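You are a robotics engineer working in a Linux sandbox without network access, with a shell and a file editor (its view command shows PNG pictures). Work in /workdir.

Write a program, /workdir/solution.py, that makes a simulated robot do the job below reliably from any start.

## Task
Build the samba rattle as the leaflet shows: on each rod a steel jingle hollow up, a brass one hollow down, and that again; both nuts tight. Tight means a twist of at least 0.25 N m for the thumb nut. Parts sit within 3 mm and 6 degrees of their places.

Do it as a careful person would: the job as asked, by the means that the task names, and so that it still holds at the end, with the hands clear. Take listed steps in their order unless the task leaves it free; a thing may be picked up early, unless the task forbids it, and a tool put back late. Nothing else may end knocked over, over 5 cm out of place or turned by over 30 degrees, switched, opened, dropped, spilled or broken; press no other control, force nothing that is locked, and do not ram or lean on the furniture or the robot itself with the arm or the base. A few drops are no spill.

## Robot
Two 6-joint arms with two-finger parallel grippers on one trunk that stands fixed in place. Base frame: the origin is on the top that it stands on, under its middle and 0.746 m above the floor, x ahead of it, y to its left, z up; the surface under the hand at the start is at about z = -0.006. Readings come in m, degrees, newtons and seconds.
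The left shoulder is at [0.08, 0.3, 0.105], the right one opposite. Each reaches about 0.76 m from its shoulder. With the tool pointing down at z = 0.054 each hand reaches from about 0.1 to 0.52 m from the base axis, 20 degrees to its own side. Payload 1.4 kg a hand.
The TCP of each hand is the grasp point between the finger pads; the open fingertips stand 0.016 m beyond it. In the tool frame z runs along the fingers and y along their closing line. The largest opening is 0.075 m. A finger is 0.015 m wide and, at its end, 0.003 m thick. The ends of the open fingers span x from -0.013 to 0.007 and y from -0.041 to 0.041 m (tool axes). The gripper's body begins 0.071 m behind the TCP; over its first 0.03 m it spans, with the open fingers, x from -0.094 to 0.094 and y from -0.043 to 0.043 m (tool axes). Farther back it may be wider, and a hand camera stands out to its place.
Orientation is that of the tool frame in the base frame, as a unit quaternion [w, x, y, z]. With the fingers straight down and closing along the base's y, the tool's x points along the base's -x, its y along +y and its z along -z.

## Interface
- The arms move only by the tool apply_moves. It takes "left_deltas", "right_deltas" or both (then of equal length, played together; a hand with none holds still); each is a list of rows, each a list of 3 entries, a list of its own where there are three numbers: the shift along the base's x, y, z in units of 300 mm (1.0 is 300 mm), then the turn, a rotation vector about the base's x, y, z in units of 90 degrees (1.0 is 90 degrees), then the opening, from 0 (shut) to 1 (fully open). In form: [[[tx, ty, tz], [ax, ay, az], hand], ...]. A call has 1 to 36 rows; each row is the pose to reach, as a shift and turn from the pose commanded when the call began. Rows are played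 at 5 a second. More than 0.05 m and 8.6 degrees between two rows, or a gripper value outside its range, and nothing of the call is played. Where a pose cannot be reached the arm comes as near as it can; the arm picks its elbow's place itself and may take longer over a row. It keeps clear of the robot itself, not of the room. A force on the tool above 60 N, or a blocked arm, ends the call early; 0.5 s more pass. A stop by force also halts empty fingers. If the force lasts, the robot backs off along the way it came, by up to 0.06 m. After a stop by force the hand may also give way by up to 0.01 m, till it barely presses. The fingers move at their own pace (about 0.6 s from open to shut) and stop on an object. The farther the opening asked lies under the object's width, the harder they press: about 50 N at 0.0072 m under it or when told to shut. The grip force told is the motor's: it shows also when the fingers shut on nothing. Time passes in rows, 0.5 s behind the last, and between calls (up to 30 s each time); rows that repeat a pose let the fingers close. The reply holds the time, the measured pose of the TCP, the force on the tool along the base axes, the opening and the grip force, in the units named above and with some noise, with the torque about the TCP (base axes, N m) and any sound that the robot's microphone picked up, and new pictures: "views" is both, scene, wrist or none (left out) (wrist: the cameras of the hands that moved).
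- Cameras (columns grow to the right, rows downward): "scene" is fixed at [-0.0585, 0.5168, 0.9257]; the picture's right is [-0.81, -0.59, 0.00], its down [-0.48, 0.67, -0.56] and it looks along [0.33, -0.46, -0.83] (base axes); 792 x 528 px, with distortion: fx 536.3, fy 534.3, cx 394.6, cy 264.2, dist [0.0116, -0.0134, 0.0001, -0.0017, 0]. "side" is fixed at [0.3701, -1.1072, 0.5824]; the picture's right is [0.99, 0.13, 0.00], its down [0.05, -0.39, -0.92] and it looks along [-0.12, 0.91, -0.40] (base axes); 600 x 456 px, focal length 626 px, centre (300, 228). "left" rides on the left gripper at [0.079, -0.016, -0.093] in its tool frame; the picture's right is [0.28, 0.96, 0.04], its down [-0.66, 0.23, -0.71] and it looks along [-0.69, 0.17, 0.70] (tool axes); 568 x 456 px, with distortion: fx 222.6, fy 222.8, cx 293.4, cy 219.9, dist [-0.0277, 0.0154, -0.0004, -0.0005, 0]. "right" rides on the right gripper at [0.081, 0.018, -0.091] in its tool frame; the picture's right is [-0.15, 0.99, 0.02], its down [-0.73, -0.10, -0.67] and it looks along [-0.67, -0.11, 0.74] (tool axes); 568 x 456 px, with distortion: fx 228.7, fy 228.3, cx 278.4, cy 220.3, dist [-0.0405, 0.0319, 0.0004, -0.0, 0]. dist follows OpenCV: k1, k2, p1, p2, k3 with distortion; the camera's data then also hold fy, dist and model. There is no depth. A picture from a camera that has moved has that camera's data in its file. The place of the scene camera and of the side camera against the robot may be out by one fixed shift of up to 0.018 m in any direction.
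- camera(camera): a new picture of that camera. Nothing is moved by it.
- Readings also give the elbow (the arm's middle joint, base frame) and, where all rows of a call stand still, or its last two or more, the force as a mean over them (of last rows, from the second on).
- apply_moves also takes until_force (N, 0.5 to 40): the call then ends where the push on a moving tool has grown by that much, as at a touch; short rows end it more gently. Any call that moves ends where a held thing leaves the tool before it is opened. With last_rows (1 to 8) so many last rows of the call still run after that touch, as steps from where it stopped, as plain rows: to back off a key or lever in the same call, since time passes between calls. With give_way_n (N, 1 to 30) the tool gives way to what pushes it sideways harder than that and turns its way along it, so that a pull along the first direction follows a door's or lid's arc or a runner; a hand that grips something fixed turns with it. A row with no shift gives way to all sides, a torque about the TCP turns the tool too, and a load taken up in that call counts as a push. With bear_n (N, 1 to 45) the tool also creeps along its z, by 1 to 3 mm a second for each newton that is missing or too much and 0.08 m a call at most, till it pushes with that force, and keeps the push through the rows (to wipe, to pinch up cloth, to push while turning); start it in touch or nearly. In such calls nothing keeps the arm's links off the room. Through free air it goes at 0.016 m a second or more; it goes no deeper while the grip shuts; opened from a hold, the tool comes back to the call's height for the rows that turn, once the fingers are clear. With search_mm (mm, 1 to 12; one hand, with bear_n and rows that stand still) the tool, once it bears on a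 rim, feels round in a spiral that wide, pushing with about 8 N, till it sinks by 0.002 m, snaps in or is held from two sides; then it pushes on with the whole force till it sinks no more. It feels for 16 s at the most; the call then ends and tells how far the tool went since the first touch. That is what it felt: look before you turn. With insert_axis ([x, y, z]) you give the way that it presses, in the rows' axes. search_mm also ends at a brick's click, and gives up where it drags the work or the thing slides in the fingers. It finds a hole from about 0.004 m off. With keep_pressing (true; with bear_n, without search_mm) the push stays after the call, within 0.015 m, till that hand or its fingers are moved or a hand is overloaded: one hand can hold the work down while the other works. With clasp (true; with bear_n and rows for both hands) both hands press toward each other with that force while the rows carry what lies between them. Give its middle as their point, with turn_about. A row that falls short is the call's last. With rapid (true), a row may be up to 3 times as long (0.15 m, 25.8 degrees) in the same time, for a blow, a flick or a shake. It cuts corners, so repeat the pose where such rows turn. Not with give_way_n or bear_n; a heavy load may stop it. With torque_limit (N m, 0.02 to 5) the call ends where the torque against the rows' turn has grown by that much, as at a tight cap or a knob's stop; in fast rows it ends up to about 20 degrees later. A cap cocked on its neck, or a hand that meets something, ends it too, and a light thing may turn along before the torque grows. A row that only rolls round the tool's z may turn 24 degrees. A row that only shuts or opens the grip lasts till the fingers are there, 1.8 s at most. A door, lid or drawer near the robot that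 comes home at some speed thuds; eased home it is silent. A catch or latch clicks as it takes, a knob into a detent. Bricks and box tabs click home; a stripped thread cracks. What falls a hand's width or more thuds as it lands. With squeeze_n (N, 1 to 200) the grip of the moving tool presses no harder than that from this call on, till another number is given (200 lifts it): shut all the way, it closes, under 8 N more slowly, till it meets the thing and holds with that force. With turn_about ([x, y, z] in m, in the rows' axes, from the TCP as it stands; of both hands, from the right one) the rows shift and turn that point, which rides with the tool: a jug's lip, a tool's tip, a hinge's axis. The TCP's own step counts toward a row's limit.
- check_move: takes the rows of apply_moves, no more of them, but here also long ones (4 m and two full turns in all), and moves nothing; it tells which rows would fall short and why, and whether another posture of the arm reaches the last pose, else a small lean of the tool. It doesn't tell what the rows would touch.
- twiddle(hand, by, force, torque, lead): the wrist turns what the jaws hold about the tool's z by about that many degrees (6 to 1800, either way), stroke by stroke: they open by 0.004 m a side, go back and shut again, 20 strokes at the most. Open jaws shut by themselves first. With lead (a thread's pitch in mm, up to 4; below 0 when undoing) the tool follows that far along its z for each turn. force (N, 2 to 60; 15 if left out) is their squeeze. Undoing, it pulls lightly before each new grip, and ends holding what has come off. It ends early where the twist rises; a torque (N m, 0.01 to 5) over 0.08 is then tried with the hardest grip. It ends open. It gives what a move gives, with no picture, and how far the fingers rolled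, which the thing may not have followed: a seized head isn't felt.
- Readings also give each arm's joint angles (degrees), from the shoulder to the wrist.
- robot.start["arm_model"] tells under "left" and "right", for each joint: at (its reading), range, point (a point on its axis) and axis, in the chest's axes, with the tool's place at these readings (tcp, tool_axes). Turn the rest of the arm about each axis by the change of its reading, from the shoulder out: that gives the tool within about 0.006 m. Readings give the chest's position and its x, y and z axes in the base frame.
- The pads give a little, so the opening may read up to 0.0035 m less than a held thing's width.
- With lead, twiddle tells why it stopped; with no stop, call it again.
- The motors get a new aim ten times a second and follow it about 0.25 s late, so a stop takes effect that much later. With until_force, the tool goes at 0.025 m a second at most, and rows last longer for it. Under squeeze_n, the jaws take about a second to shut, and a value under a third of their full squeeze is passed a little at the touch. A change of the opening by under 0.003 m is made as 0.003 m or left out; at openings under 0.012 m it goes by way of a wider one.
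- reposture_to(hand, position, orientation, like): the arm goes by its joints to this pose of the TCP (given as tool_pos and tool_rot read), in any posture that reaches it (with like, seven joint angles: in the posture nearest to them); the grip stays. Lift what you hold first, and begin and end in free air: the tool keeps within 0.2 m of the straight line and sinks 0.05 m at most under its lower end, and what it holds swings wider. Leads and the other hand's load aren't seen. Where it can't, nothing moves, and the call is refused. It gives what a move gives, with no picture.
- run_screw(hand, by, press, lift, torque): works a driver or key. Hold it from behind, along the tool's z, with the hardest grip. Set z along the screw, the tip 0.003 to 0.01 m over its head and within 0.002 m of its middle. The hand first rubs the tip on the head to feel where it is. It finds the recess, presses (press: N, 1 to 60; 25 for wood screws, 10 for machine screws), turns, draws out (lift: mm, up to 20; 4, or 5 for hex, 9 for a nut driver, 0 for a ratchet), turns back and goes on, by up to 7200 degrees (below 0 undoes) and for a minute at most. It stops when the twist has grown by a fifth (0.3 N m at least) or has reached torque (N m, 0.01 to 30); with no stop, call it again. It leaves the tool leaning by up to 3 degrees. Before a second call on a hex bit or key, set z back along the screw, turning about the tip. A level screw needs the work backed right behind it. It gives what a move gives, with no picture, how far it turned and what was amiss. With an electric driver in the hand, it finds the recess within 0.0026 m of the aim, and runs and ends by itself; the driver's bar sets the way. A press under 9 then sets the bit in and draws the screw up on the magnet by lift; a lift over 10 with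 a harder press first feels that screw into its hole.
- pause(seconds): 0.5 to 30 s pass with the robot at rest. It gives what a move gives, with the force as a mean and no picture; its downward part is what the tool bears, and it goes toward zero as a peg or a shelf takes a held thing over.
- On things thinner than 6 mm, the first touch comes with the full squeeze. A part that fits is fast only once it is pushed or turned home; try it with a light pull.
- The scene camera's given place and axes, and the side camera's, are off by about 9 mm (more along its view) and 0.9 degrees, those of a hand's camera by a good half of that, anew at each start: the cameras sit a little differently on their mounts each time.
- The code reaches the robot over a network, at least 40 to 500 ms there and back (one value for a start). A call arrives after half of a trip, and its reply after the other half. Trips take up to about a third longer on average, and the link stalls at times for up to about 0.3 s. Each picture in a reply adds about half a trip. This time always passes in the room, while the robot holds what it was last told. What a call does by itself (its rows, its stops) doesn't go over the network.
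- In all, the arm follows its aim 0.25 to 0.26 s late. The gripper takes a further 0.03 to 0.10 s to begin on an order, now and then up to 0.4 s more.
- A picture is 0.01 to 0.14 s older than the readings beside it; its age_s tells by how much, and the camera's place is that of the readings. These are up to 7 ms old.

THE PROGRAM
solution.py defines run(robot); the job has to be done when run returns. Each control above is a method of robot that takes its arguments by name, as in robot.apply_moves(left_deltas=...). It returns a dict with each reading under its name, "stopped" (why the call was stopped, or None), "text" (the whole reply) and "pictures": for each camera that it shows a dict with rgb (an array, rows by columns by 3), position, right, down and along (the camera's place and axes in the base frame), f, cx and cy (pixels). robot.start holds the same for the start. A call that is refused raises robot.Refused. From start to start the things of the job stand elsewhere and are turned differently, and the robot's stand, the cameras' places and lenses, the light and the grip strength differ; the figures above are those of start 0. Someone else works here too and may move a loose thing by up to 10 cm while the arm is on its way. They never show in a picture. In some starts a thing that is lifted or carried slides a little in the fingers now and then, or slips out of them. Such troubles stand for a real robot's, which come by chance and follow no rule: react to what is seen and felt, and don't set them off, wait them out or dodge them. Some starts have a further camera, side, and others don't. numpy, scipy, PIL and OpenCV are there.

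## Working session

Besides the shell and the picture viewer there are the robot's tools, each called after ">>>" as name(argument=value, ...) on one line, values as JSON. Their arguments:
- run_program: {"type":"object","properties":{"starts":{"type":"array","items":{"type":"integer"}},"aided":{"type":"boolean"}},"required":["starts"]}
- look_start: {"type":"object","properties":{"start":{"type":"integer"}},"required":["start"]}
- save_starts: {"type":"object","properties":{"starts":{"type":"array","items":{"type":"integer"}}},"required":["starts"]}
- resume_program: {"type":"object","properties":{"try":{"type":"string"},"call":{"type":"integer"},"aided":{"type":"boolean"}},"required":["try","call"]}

Start 0 reads:
time: 0.0
left_tool_pos: [0.3972, 0.2949, 0.1113]
left_tool_rot: [-0.008, -0.001, 1.0, -0.003]
left_ft_force: [0.4, -0.8, 0.3]
left_torque: [-0.01, 0.0, 0.01]
left_opening: 0.0751
left_grip_force: 0.0
left_joint angles: [0.6, 25.3, 0.0, 76.8, 78.8, 89.6, 0.7]
left_elbow: [0.1928, 0.2991, 0.3442]
right_tool_pos: [0.3967, -0.2955, 0.119]
right_tool_rot: [-0.017, 0.002, 1.0, 0.004]
right_ft_force: [0.2, 0.4, 0.0]
right_torque: [-0.02, -0.01, 0.01]
right_opening: 0.0751
right_grip_force: 0.0
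right_joint angles: [0.5, 26.4, 0.0, 73.8, 81.8, 89.6, 0.7]
right_elbow: [0.1968, -0.2989, 0.3419]
chest position: [0.0, -0.0001, 0.105]
chest axes: [[1.0, 0.0, 0.0], [0.0, 1.0, 0.0], [0.0, 0.0, 1.0]]
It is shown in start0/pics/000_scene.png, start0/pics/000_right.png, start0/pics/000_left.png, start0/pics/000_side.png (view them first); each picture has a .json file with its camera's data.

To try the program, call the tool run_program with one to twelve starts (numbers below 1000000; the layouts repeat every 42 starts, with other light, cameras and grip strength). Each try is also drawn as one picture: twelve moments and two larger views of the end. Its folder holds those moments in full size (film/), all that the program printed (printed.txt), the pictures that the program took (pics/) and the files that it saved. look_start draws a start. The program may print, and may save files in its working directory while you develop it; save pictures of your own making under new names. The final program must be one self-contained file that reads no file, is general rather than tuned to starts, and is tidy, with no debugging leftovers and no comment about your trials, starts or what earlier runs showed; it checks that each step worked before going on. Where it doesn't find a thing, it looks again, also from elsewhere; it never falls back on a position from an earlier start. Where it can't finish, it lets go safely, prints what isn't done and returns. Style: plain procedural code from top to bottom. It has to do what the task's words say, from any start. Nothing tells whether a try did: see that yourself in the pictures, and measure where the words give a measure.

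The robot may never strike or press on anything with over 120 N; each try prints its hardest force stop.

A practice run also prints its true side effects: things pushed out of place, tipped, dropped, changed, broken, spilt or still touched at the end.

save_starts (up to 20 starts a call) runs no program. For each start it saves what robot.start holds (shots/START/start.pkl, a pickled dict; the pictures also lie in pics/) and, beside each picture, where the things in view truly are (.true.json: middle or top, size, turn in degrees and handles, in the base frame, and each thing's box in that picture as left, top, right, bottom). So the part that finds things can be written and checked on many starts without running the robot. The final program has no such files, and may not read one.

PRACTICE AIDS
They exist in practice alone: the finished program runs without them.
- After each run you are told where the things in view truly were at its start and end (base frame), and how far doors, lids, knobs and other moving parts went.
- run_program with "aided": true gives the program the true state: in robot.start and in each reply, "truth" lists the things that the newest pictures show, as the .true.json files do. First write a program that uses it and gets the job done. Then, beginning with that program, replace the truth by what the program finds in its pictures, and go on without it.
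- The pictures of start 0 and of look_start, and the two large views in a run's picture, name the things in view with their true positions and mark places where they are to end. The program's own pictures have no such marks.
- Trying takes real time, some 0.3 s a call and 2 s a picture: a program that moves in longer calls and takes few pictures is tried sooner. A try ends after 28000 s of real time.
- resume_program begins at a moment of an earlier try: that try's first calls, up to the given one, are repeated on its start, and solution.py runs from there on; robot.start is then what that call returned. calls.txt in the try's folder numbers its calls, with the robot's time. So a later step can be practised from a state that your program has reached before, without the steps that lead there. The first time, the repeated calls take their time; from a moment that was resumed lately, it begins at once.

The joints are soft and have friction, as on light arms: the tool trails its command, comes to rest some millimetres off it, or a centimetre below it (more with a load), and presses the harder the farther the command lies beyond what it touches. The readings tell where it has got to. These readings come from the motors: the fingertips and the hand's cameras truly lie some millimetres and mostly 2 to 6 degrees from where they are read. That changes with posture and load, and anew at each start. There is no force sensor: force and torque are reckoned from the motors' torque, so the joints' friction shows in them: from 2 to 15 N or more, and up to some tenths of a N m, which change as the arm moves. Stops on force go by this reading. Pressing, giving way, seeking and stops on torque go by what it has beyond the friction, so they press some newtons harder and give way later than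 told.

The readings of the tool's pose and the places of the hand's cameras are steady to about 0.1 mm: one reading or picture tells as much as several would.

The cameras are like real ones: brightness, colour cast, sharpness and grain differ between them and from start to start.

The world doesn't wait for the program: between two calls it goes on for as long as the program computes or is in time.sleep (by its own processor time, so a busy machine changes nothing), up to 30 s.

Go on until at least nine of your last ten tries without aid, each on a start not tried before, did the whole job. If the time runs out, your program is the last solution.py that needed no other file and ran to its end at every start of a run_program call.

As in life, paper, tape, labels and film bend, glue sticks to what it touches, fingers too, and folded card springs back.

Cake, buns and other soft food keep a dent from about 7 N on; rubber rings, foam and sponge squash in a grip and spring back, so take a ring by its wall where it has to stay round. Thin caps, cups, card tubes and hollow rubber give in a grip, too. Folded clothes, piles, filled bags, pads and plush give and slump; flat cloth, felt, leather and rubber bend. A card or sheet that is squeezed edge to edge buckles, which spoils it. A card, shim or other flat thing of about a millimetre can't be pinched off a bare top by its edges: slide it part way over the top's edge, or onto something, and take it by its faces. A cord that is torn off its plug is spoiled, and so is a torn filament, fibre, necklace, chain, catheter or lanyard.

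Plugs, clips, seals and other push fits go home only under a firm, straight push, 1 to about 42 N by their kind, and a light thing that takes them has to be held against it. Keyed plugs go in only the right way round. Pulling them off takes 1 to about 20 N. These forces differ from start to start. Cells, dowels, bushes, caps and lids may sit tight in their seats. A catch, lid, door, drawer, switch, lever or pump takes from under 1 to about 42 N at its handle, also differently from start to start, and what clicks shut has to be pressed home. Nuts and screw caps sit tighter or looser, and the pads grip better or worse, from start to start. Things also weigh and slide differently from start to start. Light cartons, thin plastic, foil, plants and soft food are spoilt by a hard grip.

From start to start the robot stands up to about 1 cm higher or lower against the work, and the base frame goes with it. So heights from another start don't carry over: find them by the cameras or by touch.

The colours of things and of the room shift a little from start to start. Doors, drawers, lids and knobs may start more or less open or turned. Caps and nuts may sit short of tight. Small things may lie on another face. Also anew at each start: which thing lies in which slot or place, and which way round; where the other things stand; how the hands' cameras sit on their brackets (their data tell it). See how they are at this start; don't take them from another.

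```bash
cd /workdir; ls -laR . | head -50; cat start0/pics/*.json; nproc; python3 -V
```

```text
.:
total 16
drwxr-xr-x  4 agent agent 4096 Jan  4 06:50 .
drwxr-xr-x 22 root  root  4096 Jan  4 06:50 ..
drwxr-xr-x  2 agent agent 4096 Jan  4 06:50 pics
drwxr-xr-x  3 agent agent 4096 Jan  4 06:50 start0

./pics:
total 8
drwxr-xr-x 2 agent agent 4096 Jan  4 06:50 .
drwxr-xr-x 4 agent agent 4096 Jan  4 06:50 ..

./start0:
total 12
drwxr-xr-x 3 agent agent 4096 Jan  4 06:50 .
drwxr-xr-x 4 agent agent 4096 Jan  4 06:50 ..
drwxr-xr-x 2 agent agent 4096 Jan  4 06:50 pics

./start0/pics:
total 1624
drwxr-xr-x 2 agent agent   4096 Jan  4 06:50 .
drwxr-xr-x 3 agent agent   4096 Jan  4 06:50 ..
-rw-r--r-- 1 agent agent    278 Jan  1  1970 000_left.json
-rw-r--r-- 1 agent agent 307183 Jan  1  1970 000_left.png
-rw-r--r-- 1 agent agent    275 Jan  1  1970 000_right.json
-rw-r--r-- 1 agent agent 367317 Jan  1  1970 000_right.png
-rw-r--r-- 1 agent agent    278 Jan  1  1970 000_scene.json
-rw-r--r-- 1 agent agent 562490 Jan  1  1970 000_scene.png
-rw-r--r-- 1 agent agent    198 Jan  1  1970 000_side.json
-rw-r--r-- 1 agent agent 393989 Jan  1  1970 000_side.png
{"position": [0.3184, 0.2794, 0.2051], "right": [-0.2834, 0.958, -0.0445], "down": [0.6758, 0.2324, 0.6995], "along": [0.6804, 0.1681, -0.7132], "f": 222.6, "cx": 293.4, "cy": 219.9, "fy": 222.8, "dist": [-0.0277, 0.0154, -0.0004, -0.0005, 0], "model": "radial", "age_s": 0.029}{"position": [0.319, -0.2767, 0.214], "right": [0.1497, 0.9886, -0.0142], "down": [0.7539, -0.1049, 0.6486], "along": [0.6397, -0.1077, -0.7611], "f": 228.7, "cx": 278.4, "cy": 220.3, "fy": 228.3, "dist": [-0.0405, 0.0319, 0.0004, -0.0, 0], "model": "radial", "age_s": 0.036}{"position": [-0.0585, 0.5168, 0.9257], "right": [-0.8095, -0.5871, 0.0], "down": [-0.4845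, 0.668, -0.5649], "along": [0.3317, -0.4573, -0.8252], "f": 536.3, "cx": 394.6, "cy": 264.2, "fy": 534.3, "dist": [0.0116, -0.0134, 0.0001, -0.0017, 0], "model": "radial", "age_s": 0.024}{"position": [0.3701, -1.1072, 0.5824], "right": [0.9915, 0.1298, 0.0], "down": [0.0513, -0.3919, -0.9186], "along": [-0.1193, 0.9108, -0.3952], "f": 626.4, "cx": 300.0, "cy": 228.0, "age_s": 0.032}2
Python 3.13.15
```

View /workdir/start0/pics/000_scene.png

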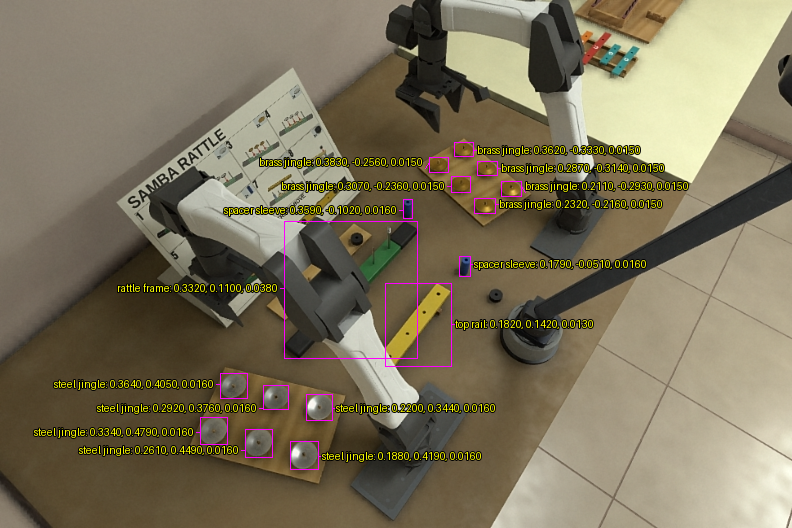

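View /workdir/start0/pics/000_right.png

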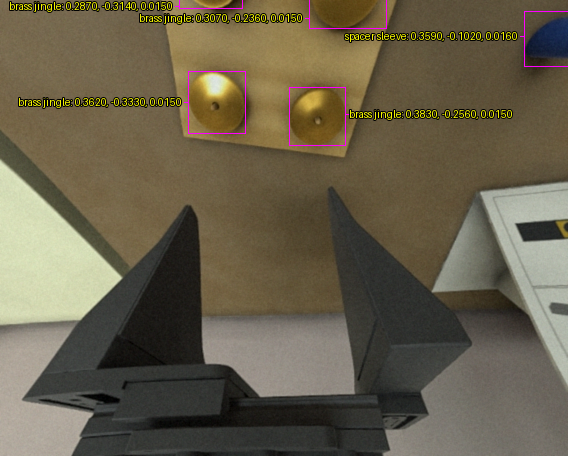

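View /workdir/start0/pics/000_left.png

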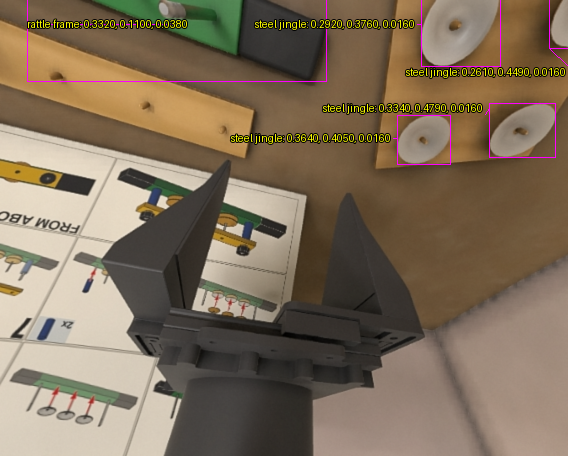

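View /workdir/start0/pics/000_side.png

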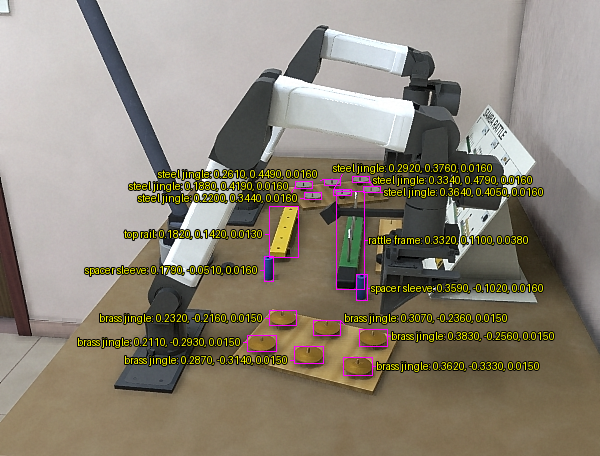

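>>> save_starts(starts=[0,1,2,3,4,5,6,7,8,9,10,11,12,13,14,15,16,17,18,19])

```text
shots/0: start.pkl, pics/000_scene.true.json, pics/000_right.true.json, pics/000_left.true.json, pics/000_side.true.json
shots/1: start.pkl, pics/000_scene.true.json, pics/000_right.true.json, pics/000_left.true.json, pics/000_side.true.json
shots/2: start.pkl, pics/000_scene.true.json, pics/000_right.true.json, pics/000_left.true.json, pics/000_side.true.json
shots/3: start.pkl, pics/000_scene.true.json, pics/000_right.true.json, pics/000_left.true.json, pics/000_side.true.json
shots/4: start.pkl, pics/000_scene.true.json, pics/000_right.true.json, pics/000_left.true.json, pics/000_side.true.json
shots/5: start.pkl, pics/000_scene.true.json, pics/000_right.true.json, pics/000_left.true.json, pics/000_side.true.json
shots/6: start.pkl, pics/000_scene.true.json, pics/000_right.true.json, pics/000_left.true.json, pics/000_side.true.json
shots/7: start.pkl, pics/000_scene.true.json, pics/000_right.true.json, pics/000_left.true.json, pics/000_side.true.json
shots/8: start.pkl, pics/000_scene.true.json, pics/000_right.true.json, pics/000_left.true.json, pics/000_side.true.json
shots/9: start.pkl, pics/000_scene.true.json, pics/000_right.true.json, pics/000_left.true.json, pics/000_side.true.json
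shots/10: start.pkl, pics/000_scene.true.json, pics/000_right.true.json, pics/000_left.true.json, pics/000_side.true.json
shots/11: start.pkl, pics/000_scene.true.json, pics/000_right.true.json, pics/000_left.true.json, pics/000_side.true.json
shots/12: start.pkl, pics/000_scene.true.json, pics/000_right.true.json, pics/000_left.true.json, pics/000_side.true.json
shots/13: start.pkl, pics/000_scene.true.json, pics/000_right.true.json, pics/000_left.true.json, pics/000_side.true.json
shots/14: start.pkl, pics/000_scene.true.json, pics/000_right.true.json, pics/000_left.true.json, pics/000_side.true.json
shots/15: start.pkl, pics/000_scene.true.json, pics/000_right.true.json, pics/000_left.true.json, pics/000_side.true.json
shots/16: start.pkl, pics/000_scene.true.json, pics/000_right.true.json, pics/000_left.true.json, pics/000_side.true.json
shots/17: start.pkl, pics/000_scene.true.json, pics/000_right.true.json, pics/000_left.true.json, pics/000_side.true.json
shots/18: start.pkl, pics/000_scene.true.json, pics/000_right.true.json, pics/000_left.true.json, pics/000_side.true.json
shots/19: start.pkl, pics/000_scene.true.json, pics/000_right.true.json, pics/000_left.true.json, pics/000_side.true.json
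```

```bash
cd /workdir; ls -R shots | head -40; cat shots/0/pics/*scene.true.json; free -g
```

```text
shots:
0
1
10
11
12
13
14
15
16
17
18
19
2
3
4
5
6
7
8
9

shots/0:
pics
start.pkl

shots/0/pics:
000_left.json
000_left.png
000_left.true.json
000_right.json
000_right.png
000_right.true.json
000_scene.json
000_scene.png
000_scene.true.json
000_side.json
000_side.png
000_side.true.json

{"time_s": 0.0, "things": [{"name": "rattle frame", "centre": [0.332, 0.11, 0.038], "size": [0.37, 0.037, 0.089], "yaw": -91.0, "tilt": 0, "foot_top_z": [-0.006, 0.083], "box": [284, 221, 417, 358]}, {"name": "steel jingle", "centre": [0.188, 0.419, 0.016], "size": [0.044, 0.042, 0.005], "yaw": -68.0, "tilt": 0, "foot_top_z": [0.014, 0.019], "box": [290, 441, 318, 469]}, {"name": "steel jingle", "centre": [0.261, 0.449, 0.016], "size": [0.044, 0.042, 0.005], "yaw": -86.0, "tilt": 0, "foot_top_z": [0.014, 0.019], "box": [245, 429, 272, 457]}, {"name": "steel jingle", "centre": [0.334, 0.479, 0.016], "size": [0.044, 0.042, 0.005], "yaw": 107.0, "tilt": 0, "foot_top_z": [0.014, 0.019], "box": [200, 417, 227, 444]}, {"name": "steel jingle", "centre": [0.22, 0.344, 0.016], "size": [0.044, 0.042, 0.005], "yaw": 96.0, "tilt": 0, "foot_top_z": [0.014, 0.019], "box": [306, 394, 332, 420]}, {"name": "steel jingle", "centre": [0.292, 0.376, 0.016], "size": [0.044, 0.042, 0.005], "yaw": 116.0, "tilt": 0, "foot_top_z": [0.014, 0.019], "box": [263, 385, 288, 409]}, {"name": "steel jingle", "centre": [0.364, 0.405, 0.016], "size": [0.044, 0.042, 0.005], "yaw": 106.0, "tilt": 0, "foot_top_z": [0.014, 0.019], "box": [220, 373, 247, 398]}, {"name": "brass jingle", "centre": [0.232, -0.216, 0.015], "size": [0.044, 0.042, 0.005], "yaw": -103.0, "tilt": 0, "foot_top_z": [0.012, 0.017], "box": [474, 198, 495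, 213]}, {"name": "brass jingle", "centre": [0.307, -0.236, 0.015], "size": [0.044, 0.042, 0.005], "yaw": 92.0, "tilt": 0, "foot_top_z": [0.012, 0.017], "box": [451, 176, 470, 192]}, {"name": "brass jingle", "centre": [0.383, -0.256, 0.015], "size": [0.044, 0.042, 0.005], "yaw": -109.0, "tilt": 0, "foot_top_z": [0.012, 0.017], "box": [429, 157, 448, 172]}, {"name": "brass jingle", "centre": [0.211, -0.293, 0.015], "size": [0.044, 0.042, 0.005], "yaw": -91.0, "tilt": 1, "foot_top_z": [0.012, 0.018], "box": [501, 181, 521, 196]}, {"name": "brass jingle", "centre": [0.287, -0.314, 0.015], "size": [0.044, 0.042, 0.005], "yaw": 72.0, "tilt": 1, "foot_top_z": [0.012, 0.018], "box": [477, 161, 497, 175]}, {"name": "brass jingle", "centre": [0.362, -0.333, 0.015], "size": [0.044, 0.042, 0.005], "yaw": -83.0, "tilt": 0, "foot_top_z": [0.012, 0.017], "box": [454, 142, 473, 156]}, {"name": "top rail", "centre": [0.182, 0.142, 0.013], "size": [0.25, 0.032, 0.01], "yaw": -89.0, "tilt": 0, "foot_top_z": [0.008, 0.018], "box": [385, 283, 451, 366]}, {"name": "spacer sleeve", "centre": [0.359, -0.102, 0.016], "size": [0.018, 0.018, 0.045], "yaw": 150.0, "tilt": 0, "foot_top_z": [-0.006, 0.039], "box": [403, 199, 412, 218]}, {"name": "spacer sleeve", "centre": [0.179, -0.051, 0.016], "size": [0.018, 0.018, 0.045], "yaw": -43.0, "tilt": 0, "foot_top_z": [-0.006, 0.039], "box": [459, 256, 470, 276]}]}               total        used        free      shared  buff/cache   available
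Mem:               3           0           3           0           0           3
Swap:              0           0           0
```

```bash
cd /workdir; python3 -c "
import pickle, pprint
d=pickle.load(open('shots/0/start.pkl','rb'))
for k,v in d.items():
    if k=='pictures':
        for c,p in v.items():
            print(c,{a:(b if a!='rgb' else b.shape) for a,b in p.items()})
    else: print(k, v)
"
python3 -c "
from PIL import Image
import os
for s0 in (0,6,12):
    W=Image.new('RGB',(792*2,528*3))
    for i in range(6):
        W.paste(Image.open(f'shots/{s0+i}/pics/000_scene.png'),((i%2)*792,(i//2)*528))
    W.save(f'/tmp/m{s0}.png')
"; pip list 2>/dev/null; which gcc g++ cc
```

```text
stopped None
text time: 0.0
left_tool_pos: [0.3972, 0.2949, 0.1113]
left_tool_rot: [-0.008, -0.001, 1.0, -0.003]
left_ft_force: [0.4, -0.8, 0.3]
left_torque: [-0.01, 0.0, 0.01]
left_opening: 0.0751
left_grip_force: 0.0
left_joint angles: [0.6, 25.3, 0.0, 76.8, 78.8, 89.6, 0.7]
left_elbow: [0.1928, 0.2991, 0.3442]
right_tool_pos: [0.3967, -0.2955, 0.119]
right_tool_rot: [-0.017, 0.002, 1.0, 0.004]
right_ft_force: [0.2, 0.4, 0.0]
right_torque: [-0.02, -0.01, 0.01]
right_opening: 0.0751
right_grip_force: 0.0
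right_joint angles: [0.5, 26.4, 0.0, 73.8, 81.8, 89.6, 0.7]
right_elbow: [0.1968, -0.2989, 0.3419]
chest position: [0.0, -0.0001, 0.105]
chest axes: [[1.0, 0.0, 0.0], [0.0, 1.0, 0.0], [0.0, 0.0, 1.0]]
time 0.0
left_tool_pos [0.3972, 0.2949, 0.1113]
left_tool_rot [-0.008, -0.001, 1.0, -0.003]
left_ft_force [0.4, -0.8, 0.3]
left_torque [-0.01, 0.0, 0.01]
left_opening 0.0751
left_grip_force 0.0
left_joint angles [0.6, 25.3, 0.0, 76.8, 78.8, 89.6, 0.7]
left_elbow [0.1928, 0.2991, 0.3442]
right_tool_pos [0.3967, -0.2955, 0.119]
right_tool_rot [-0.017, 0.002, 1.0, 0.004]
right_ft_force [0.2, 0.4, 0.0]
right_torque [-0.02, -0.01, 0.01]
right_opening 0.0751
right_grip_force 0.0
right_joint angles [0.5, 26.4, 0.0, 73.8, 81.8, 89.6, 0.7]
right_elbow [0.1968, -0.2989, 0.3419]
chest position [0.0, -0.0001, 0.105]
chest axes [[1.0, 0.0, 0.0], [0.0, 1.0, 0.0], [0.0, 0.0, 1.0]]
scene {'position': array([-0.0585,  0.5168,  0.9257]), 'right': array([-0.8095, -0.5871,  0.    ]), 'down': array([-0.4845,  0.668 , -0.5649]), 'along': array([ 0.3317, -0.4573, -0.8252]), 'f': 536.3, 'cx': 394.6, 'cy': 264.2, 'fy': 534.3, 'dist': array([ 0.0116, -0.0134,  0.0001, -0.0017,  0.    ]), 'model': 'radial', 'age_s': 0.024, 'rgb': (528, 792, 3)}
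right {'position': array([ 0.319 , -0.2767,  0.214 ]), 'right': array([ 0.1497,  0.9886, -0.0142]), 'down': array([ 0.7539, -0.1049,  0.6486]), 'along': array([ 0.6397, -0.1077, -0.7611]), 'f': 228.7, 'cx': 278.4, 'cy': 220.3, 'fy': 228.3, 'dist': array([-0.0405,  0.0319,  0.0004, -0.    ,  0.    ]), 'model': 'radial', 'age_s': 0.036, 'rgb': (456, 568, 3)}
left {'position': array([0.3184, 0.2794, 0.2051]), 'right': array([-0.2834,  0.958 , -0.0445]), 'down': array([0.6758, 0.2324, 0.6995]), 'along': array([ 0.6804,  0.1681, -0.7132]), 'f': 222.6, 'cx': 293.4, 'cy': 219.9, 'fy': 222.8, 'dist': array([-0.0277,  0.0154, -0.0004, -0.0005,  0.    ]), 'model': 'radial', 'age_s': 0.029, 'rgb': (456, 568, 3)}
side {'position': array([ 0.3701, -1.1072,  0.5824]), 'right': array([0.9915, 0.1298, 0.    ]), 'down': array([ 0.0513, -0.3919, -0.9186]), 'along': array([-0.1193,  0.9108, -0.3952]), 'f': 626.4, 'cx': 300.0, 'cy': 228.0, 'age_s': 0.032, 'rgb': (456, 600, 3)}
arm_model {'left': {'at': [0.59, 25.32, 0.0, 76.82, 78.78, 89.64, 0.67], 'range': [[-148.0, 173.0], [-88.0, 118.0], [0.0, 0.0], [2.0, 175.0], [-88.0, 88.0], [2.0, 178.0], [-118.0, 118.0]], 'point': [[0.06, 0.3, -0.0409], [0.08, 0.2998, 0.0], [0.08, 0.2998, 0.0], [0.1929, 0.2986, 0.2387], [0.445, 0.296, 0.2458], [0.4833, 0.2956, 0.1712], [0.4433, 0.2958, 0.1365]], 'axis': [[0.0, 0.0, -1.0], [0.0104, 0.9999, 0.0], [0.0, 0.0, 0.0], [0.0104, 0.9999, 0.0], [0.0104, 0.9999, 0.0], [0.9998, -0.0104, -0.016], [0.0161, 0.0062, 0.9999]], 'slides': [False, False, False, False, False, False, False], 'tcp': [0.3972, 0.2949, 0.0062], 'tool_axes': [[-0.9999, -0.0014, 0.0161], [-0.0015, 1.0, -0.0061], [-0.0161, -0.0062, -0.9999]]}, 'right': {'at': [0.47, 26.35, 0.0, 73.75, 81.84, 89.58, 0.67], 'range': [[-148.0, 173.0], [-88.0, 118.0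], [0.0, 0.0], [2.0, 175.0], [-88.0, 88.0], [2.0, 178.0], [-118.0, 118.0]], 'point': [[0.06, -0.3, -0.0409], [0.08, -0.2998, 0.0], [0.08, -0.2998, 0.0], [0.1972, -0.2989, 0.2366], [0.4489, -0.2968, 0.2527], [0.4859, -0.2965, 0.1774], [0.4452, -0.2966, 0.1434]], 'axis': [[0.0, 0.0, 1.0], [-0.0082, 1.0, 0.0], [0.0, 0.0, 0.0], [-0.0082, 1.0, 0.0], [-0.0082, 1.0, 0.0], [-0.9994, -0.0082, 0.0339], [-0.034, 0.007, -0.9994]], 'slides': [False, False, False, False, False, False, False], 'tcp': [0.3968, -0.2955, 0.014], 'tool_axes': [[-0.9994, 0.0036, 0.034], [0.0038, 1.0, 0.0069], [-0.034, 0.007, -0.9994]]}}which: no gcc in (/usr/local/sbin:/usr/local/bin:/usr/sbin:/usr/bin:/sbin:/bin)
which: no g++ in (/usr/local/sbin:/usr/local/bin:/usr/sbin:/usr/bin:/sbin:/bin)
which: no cc in (/usr/local/sbin:/usr/local/bin:/usr/sbin:/usr/bin:/sbin:/bin)
```

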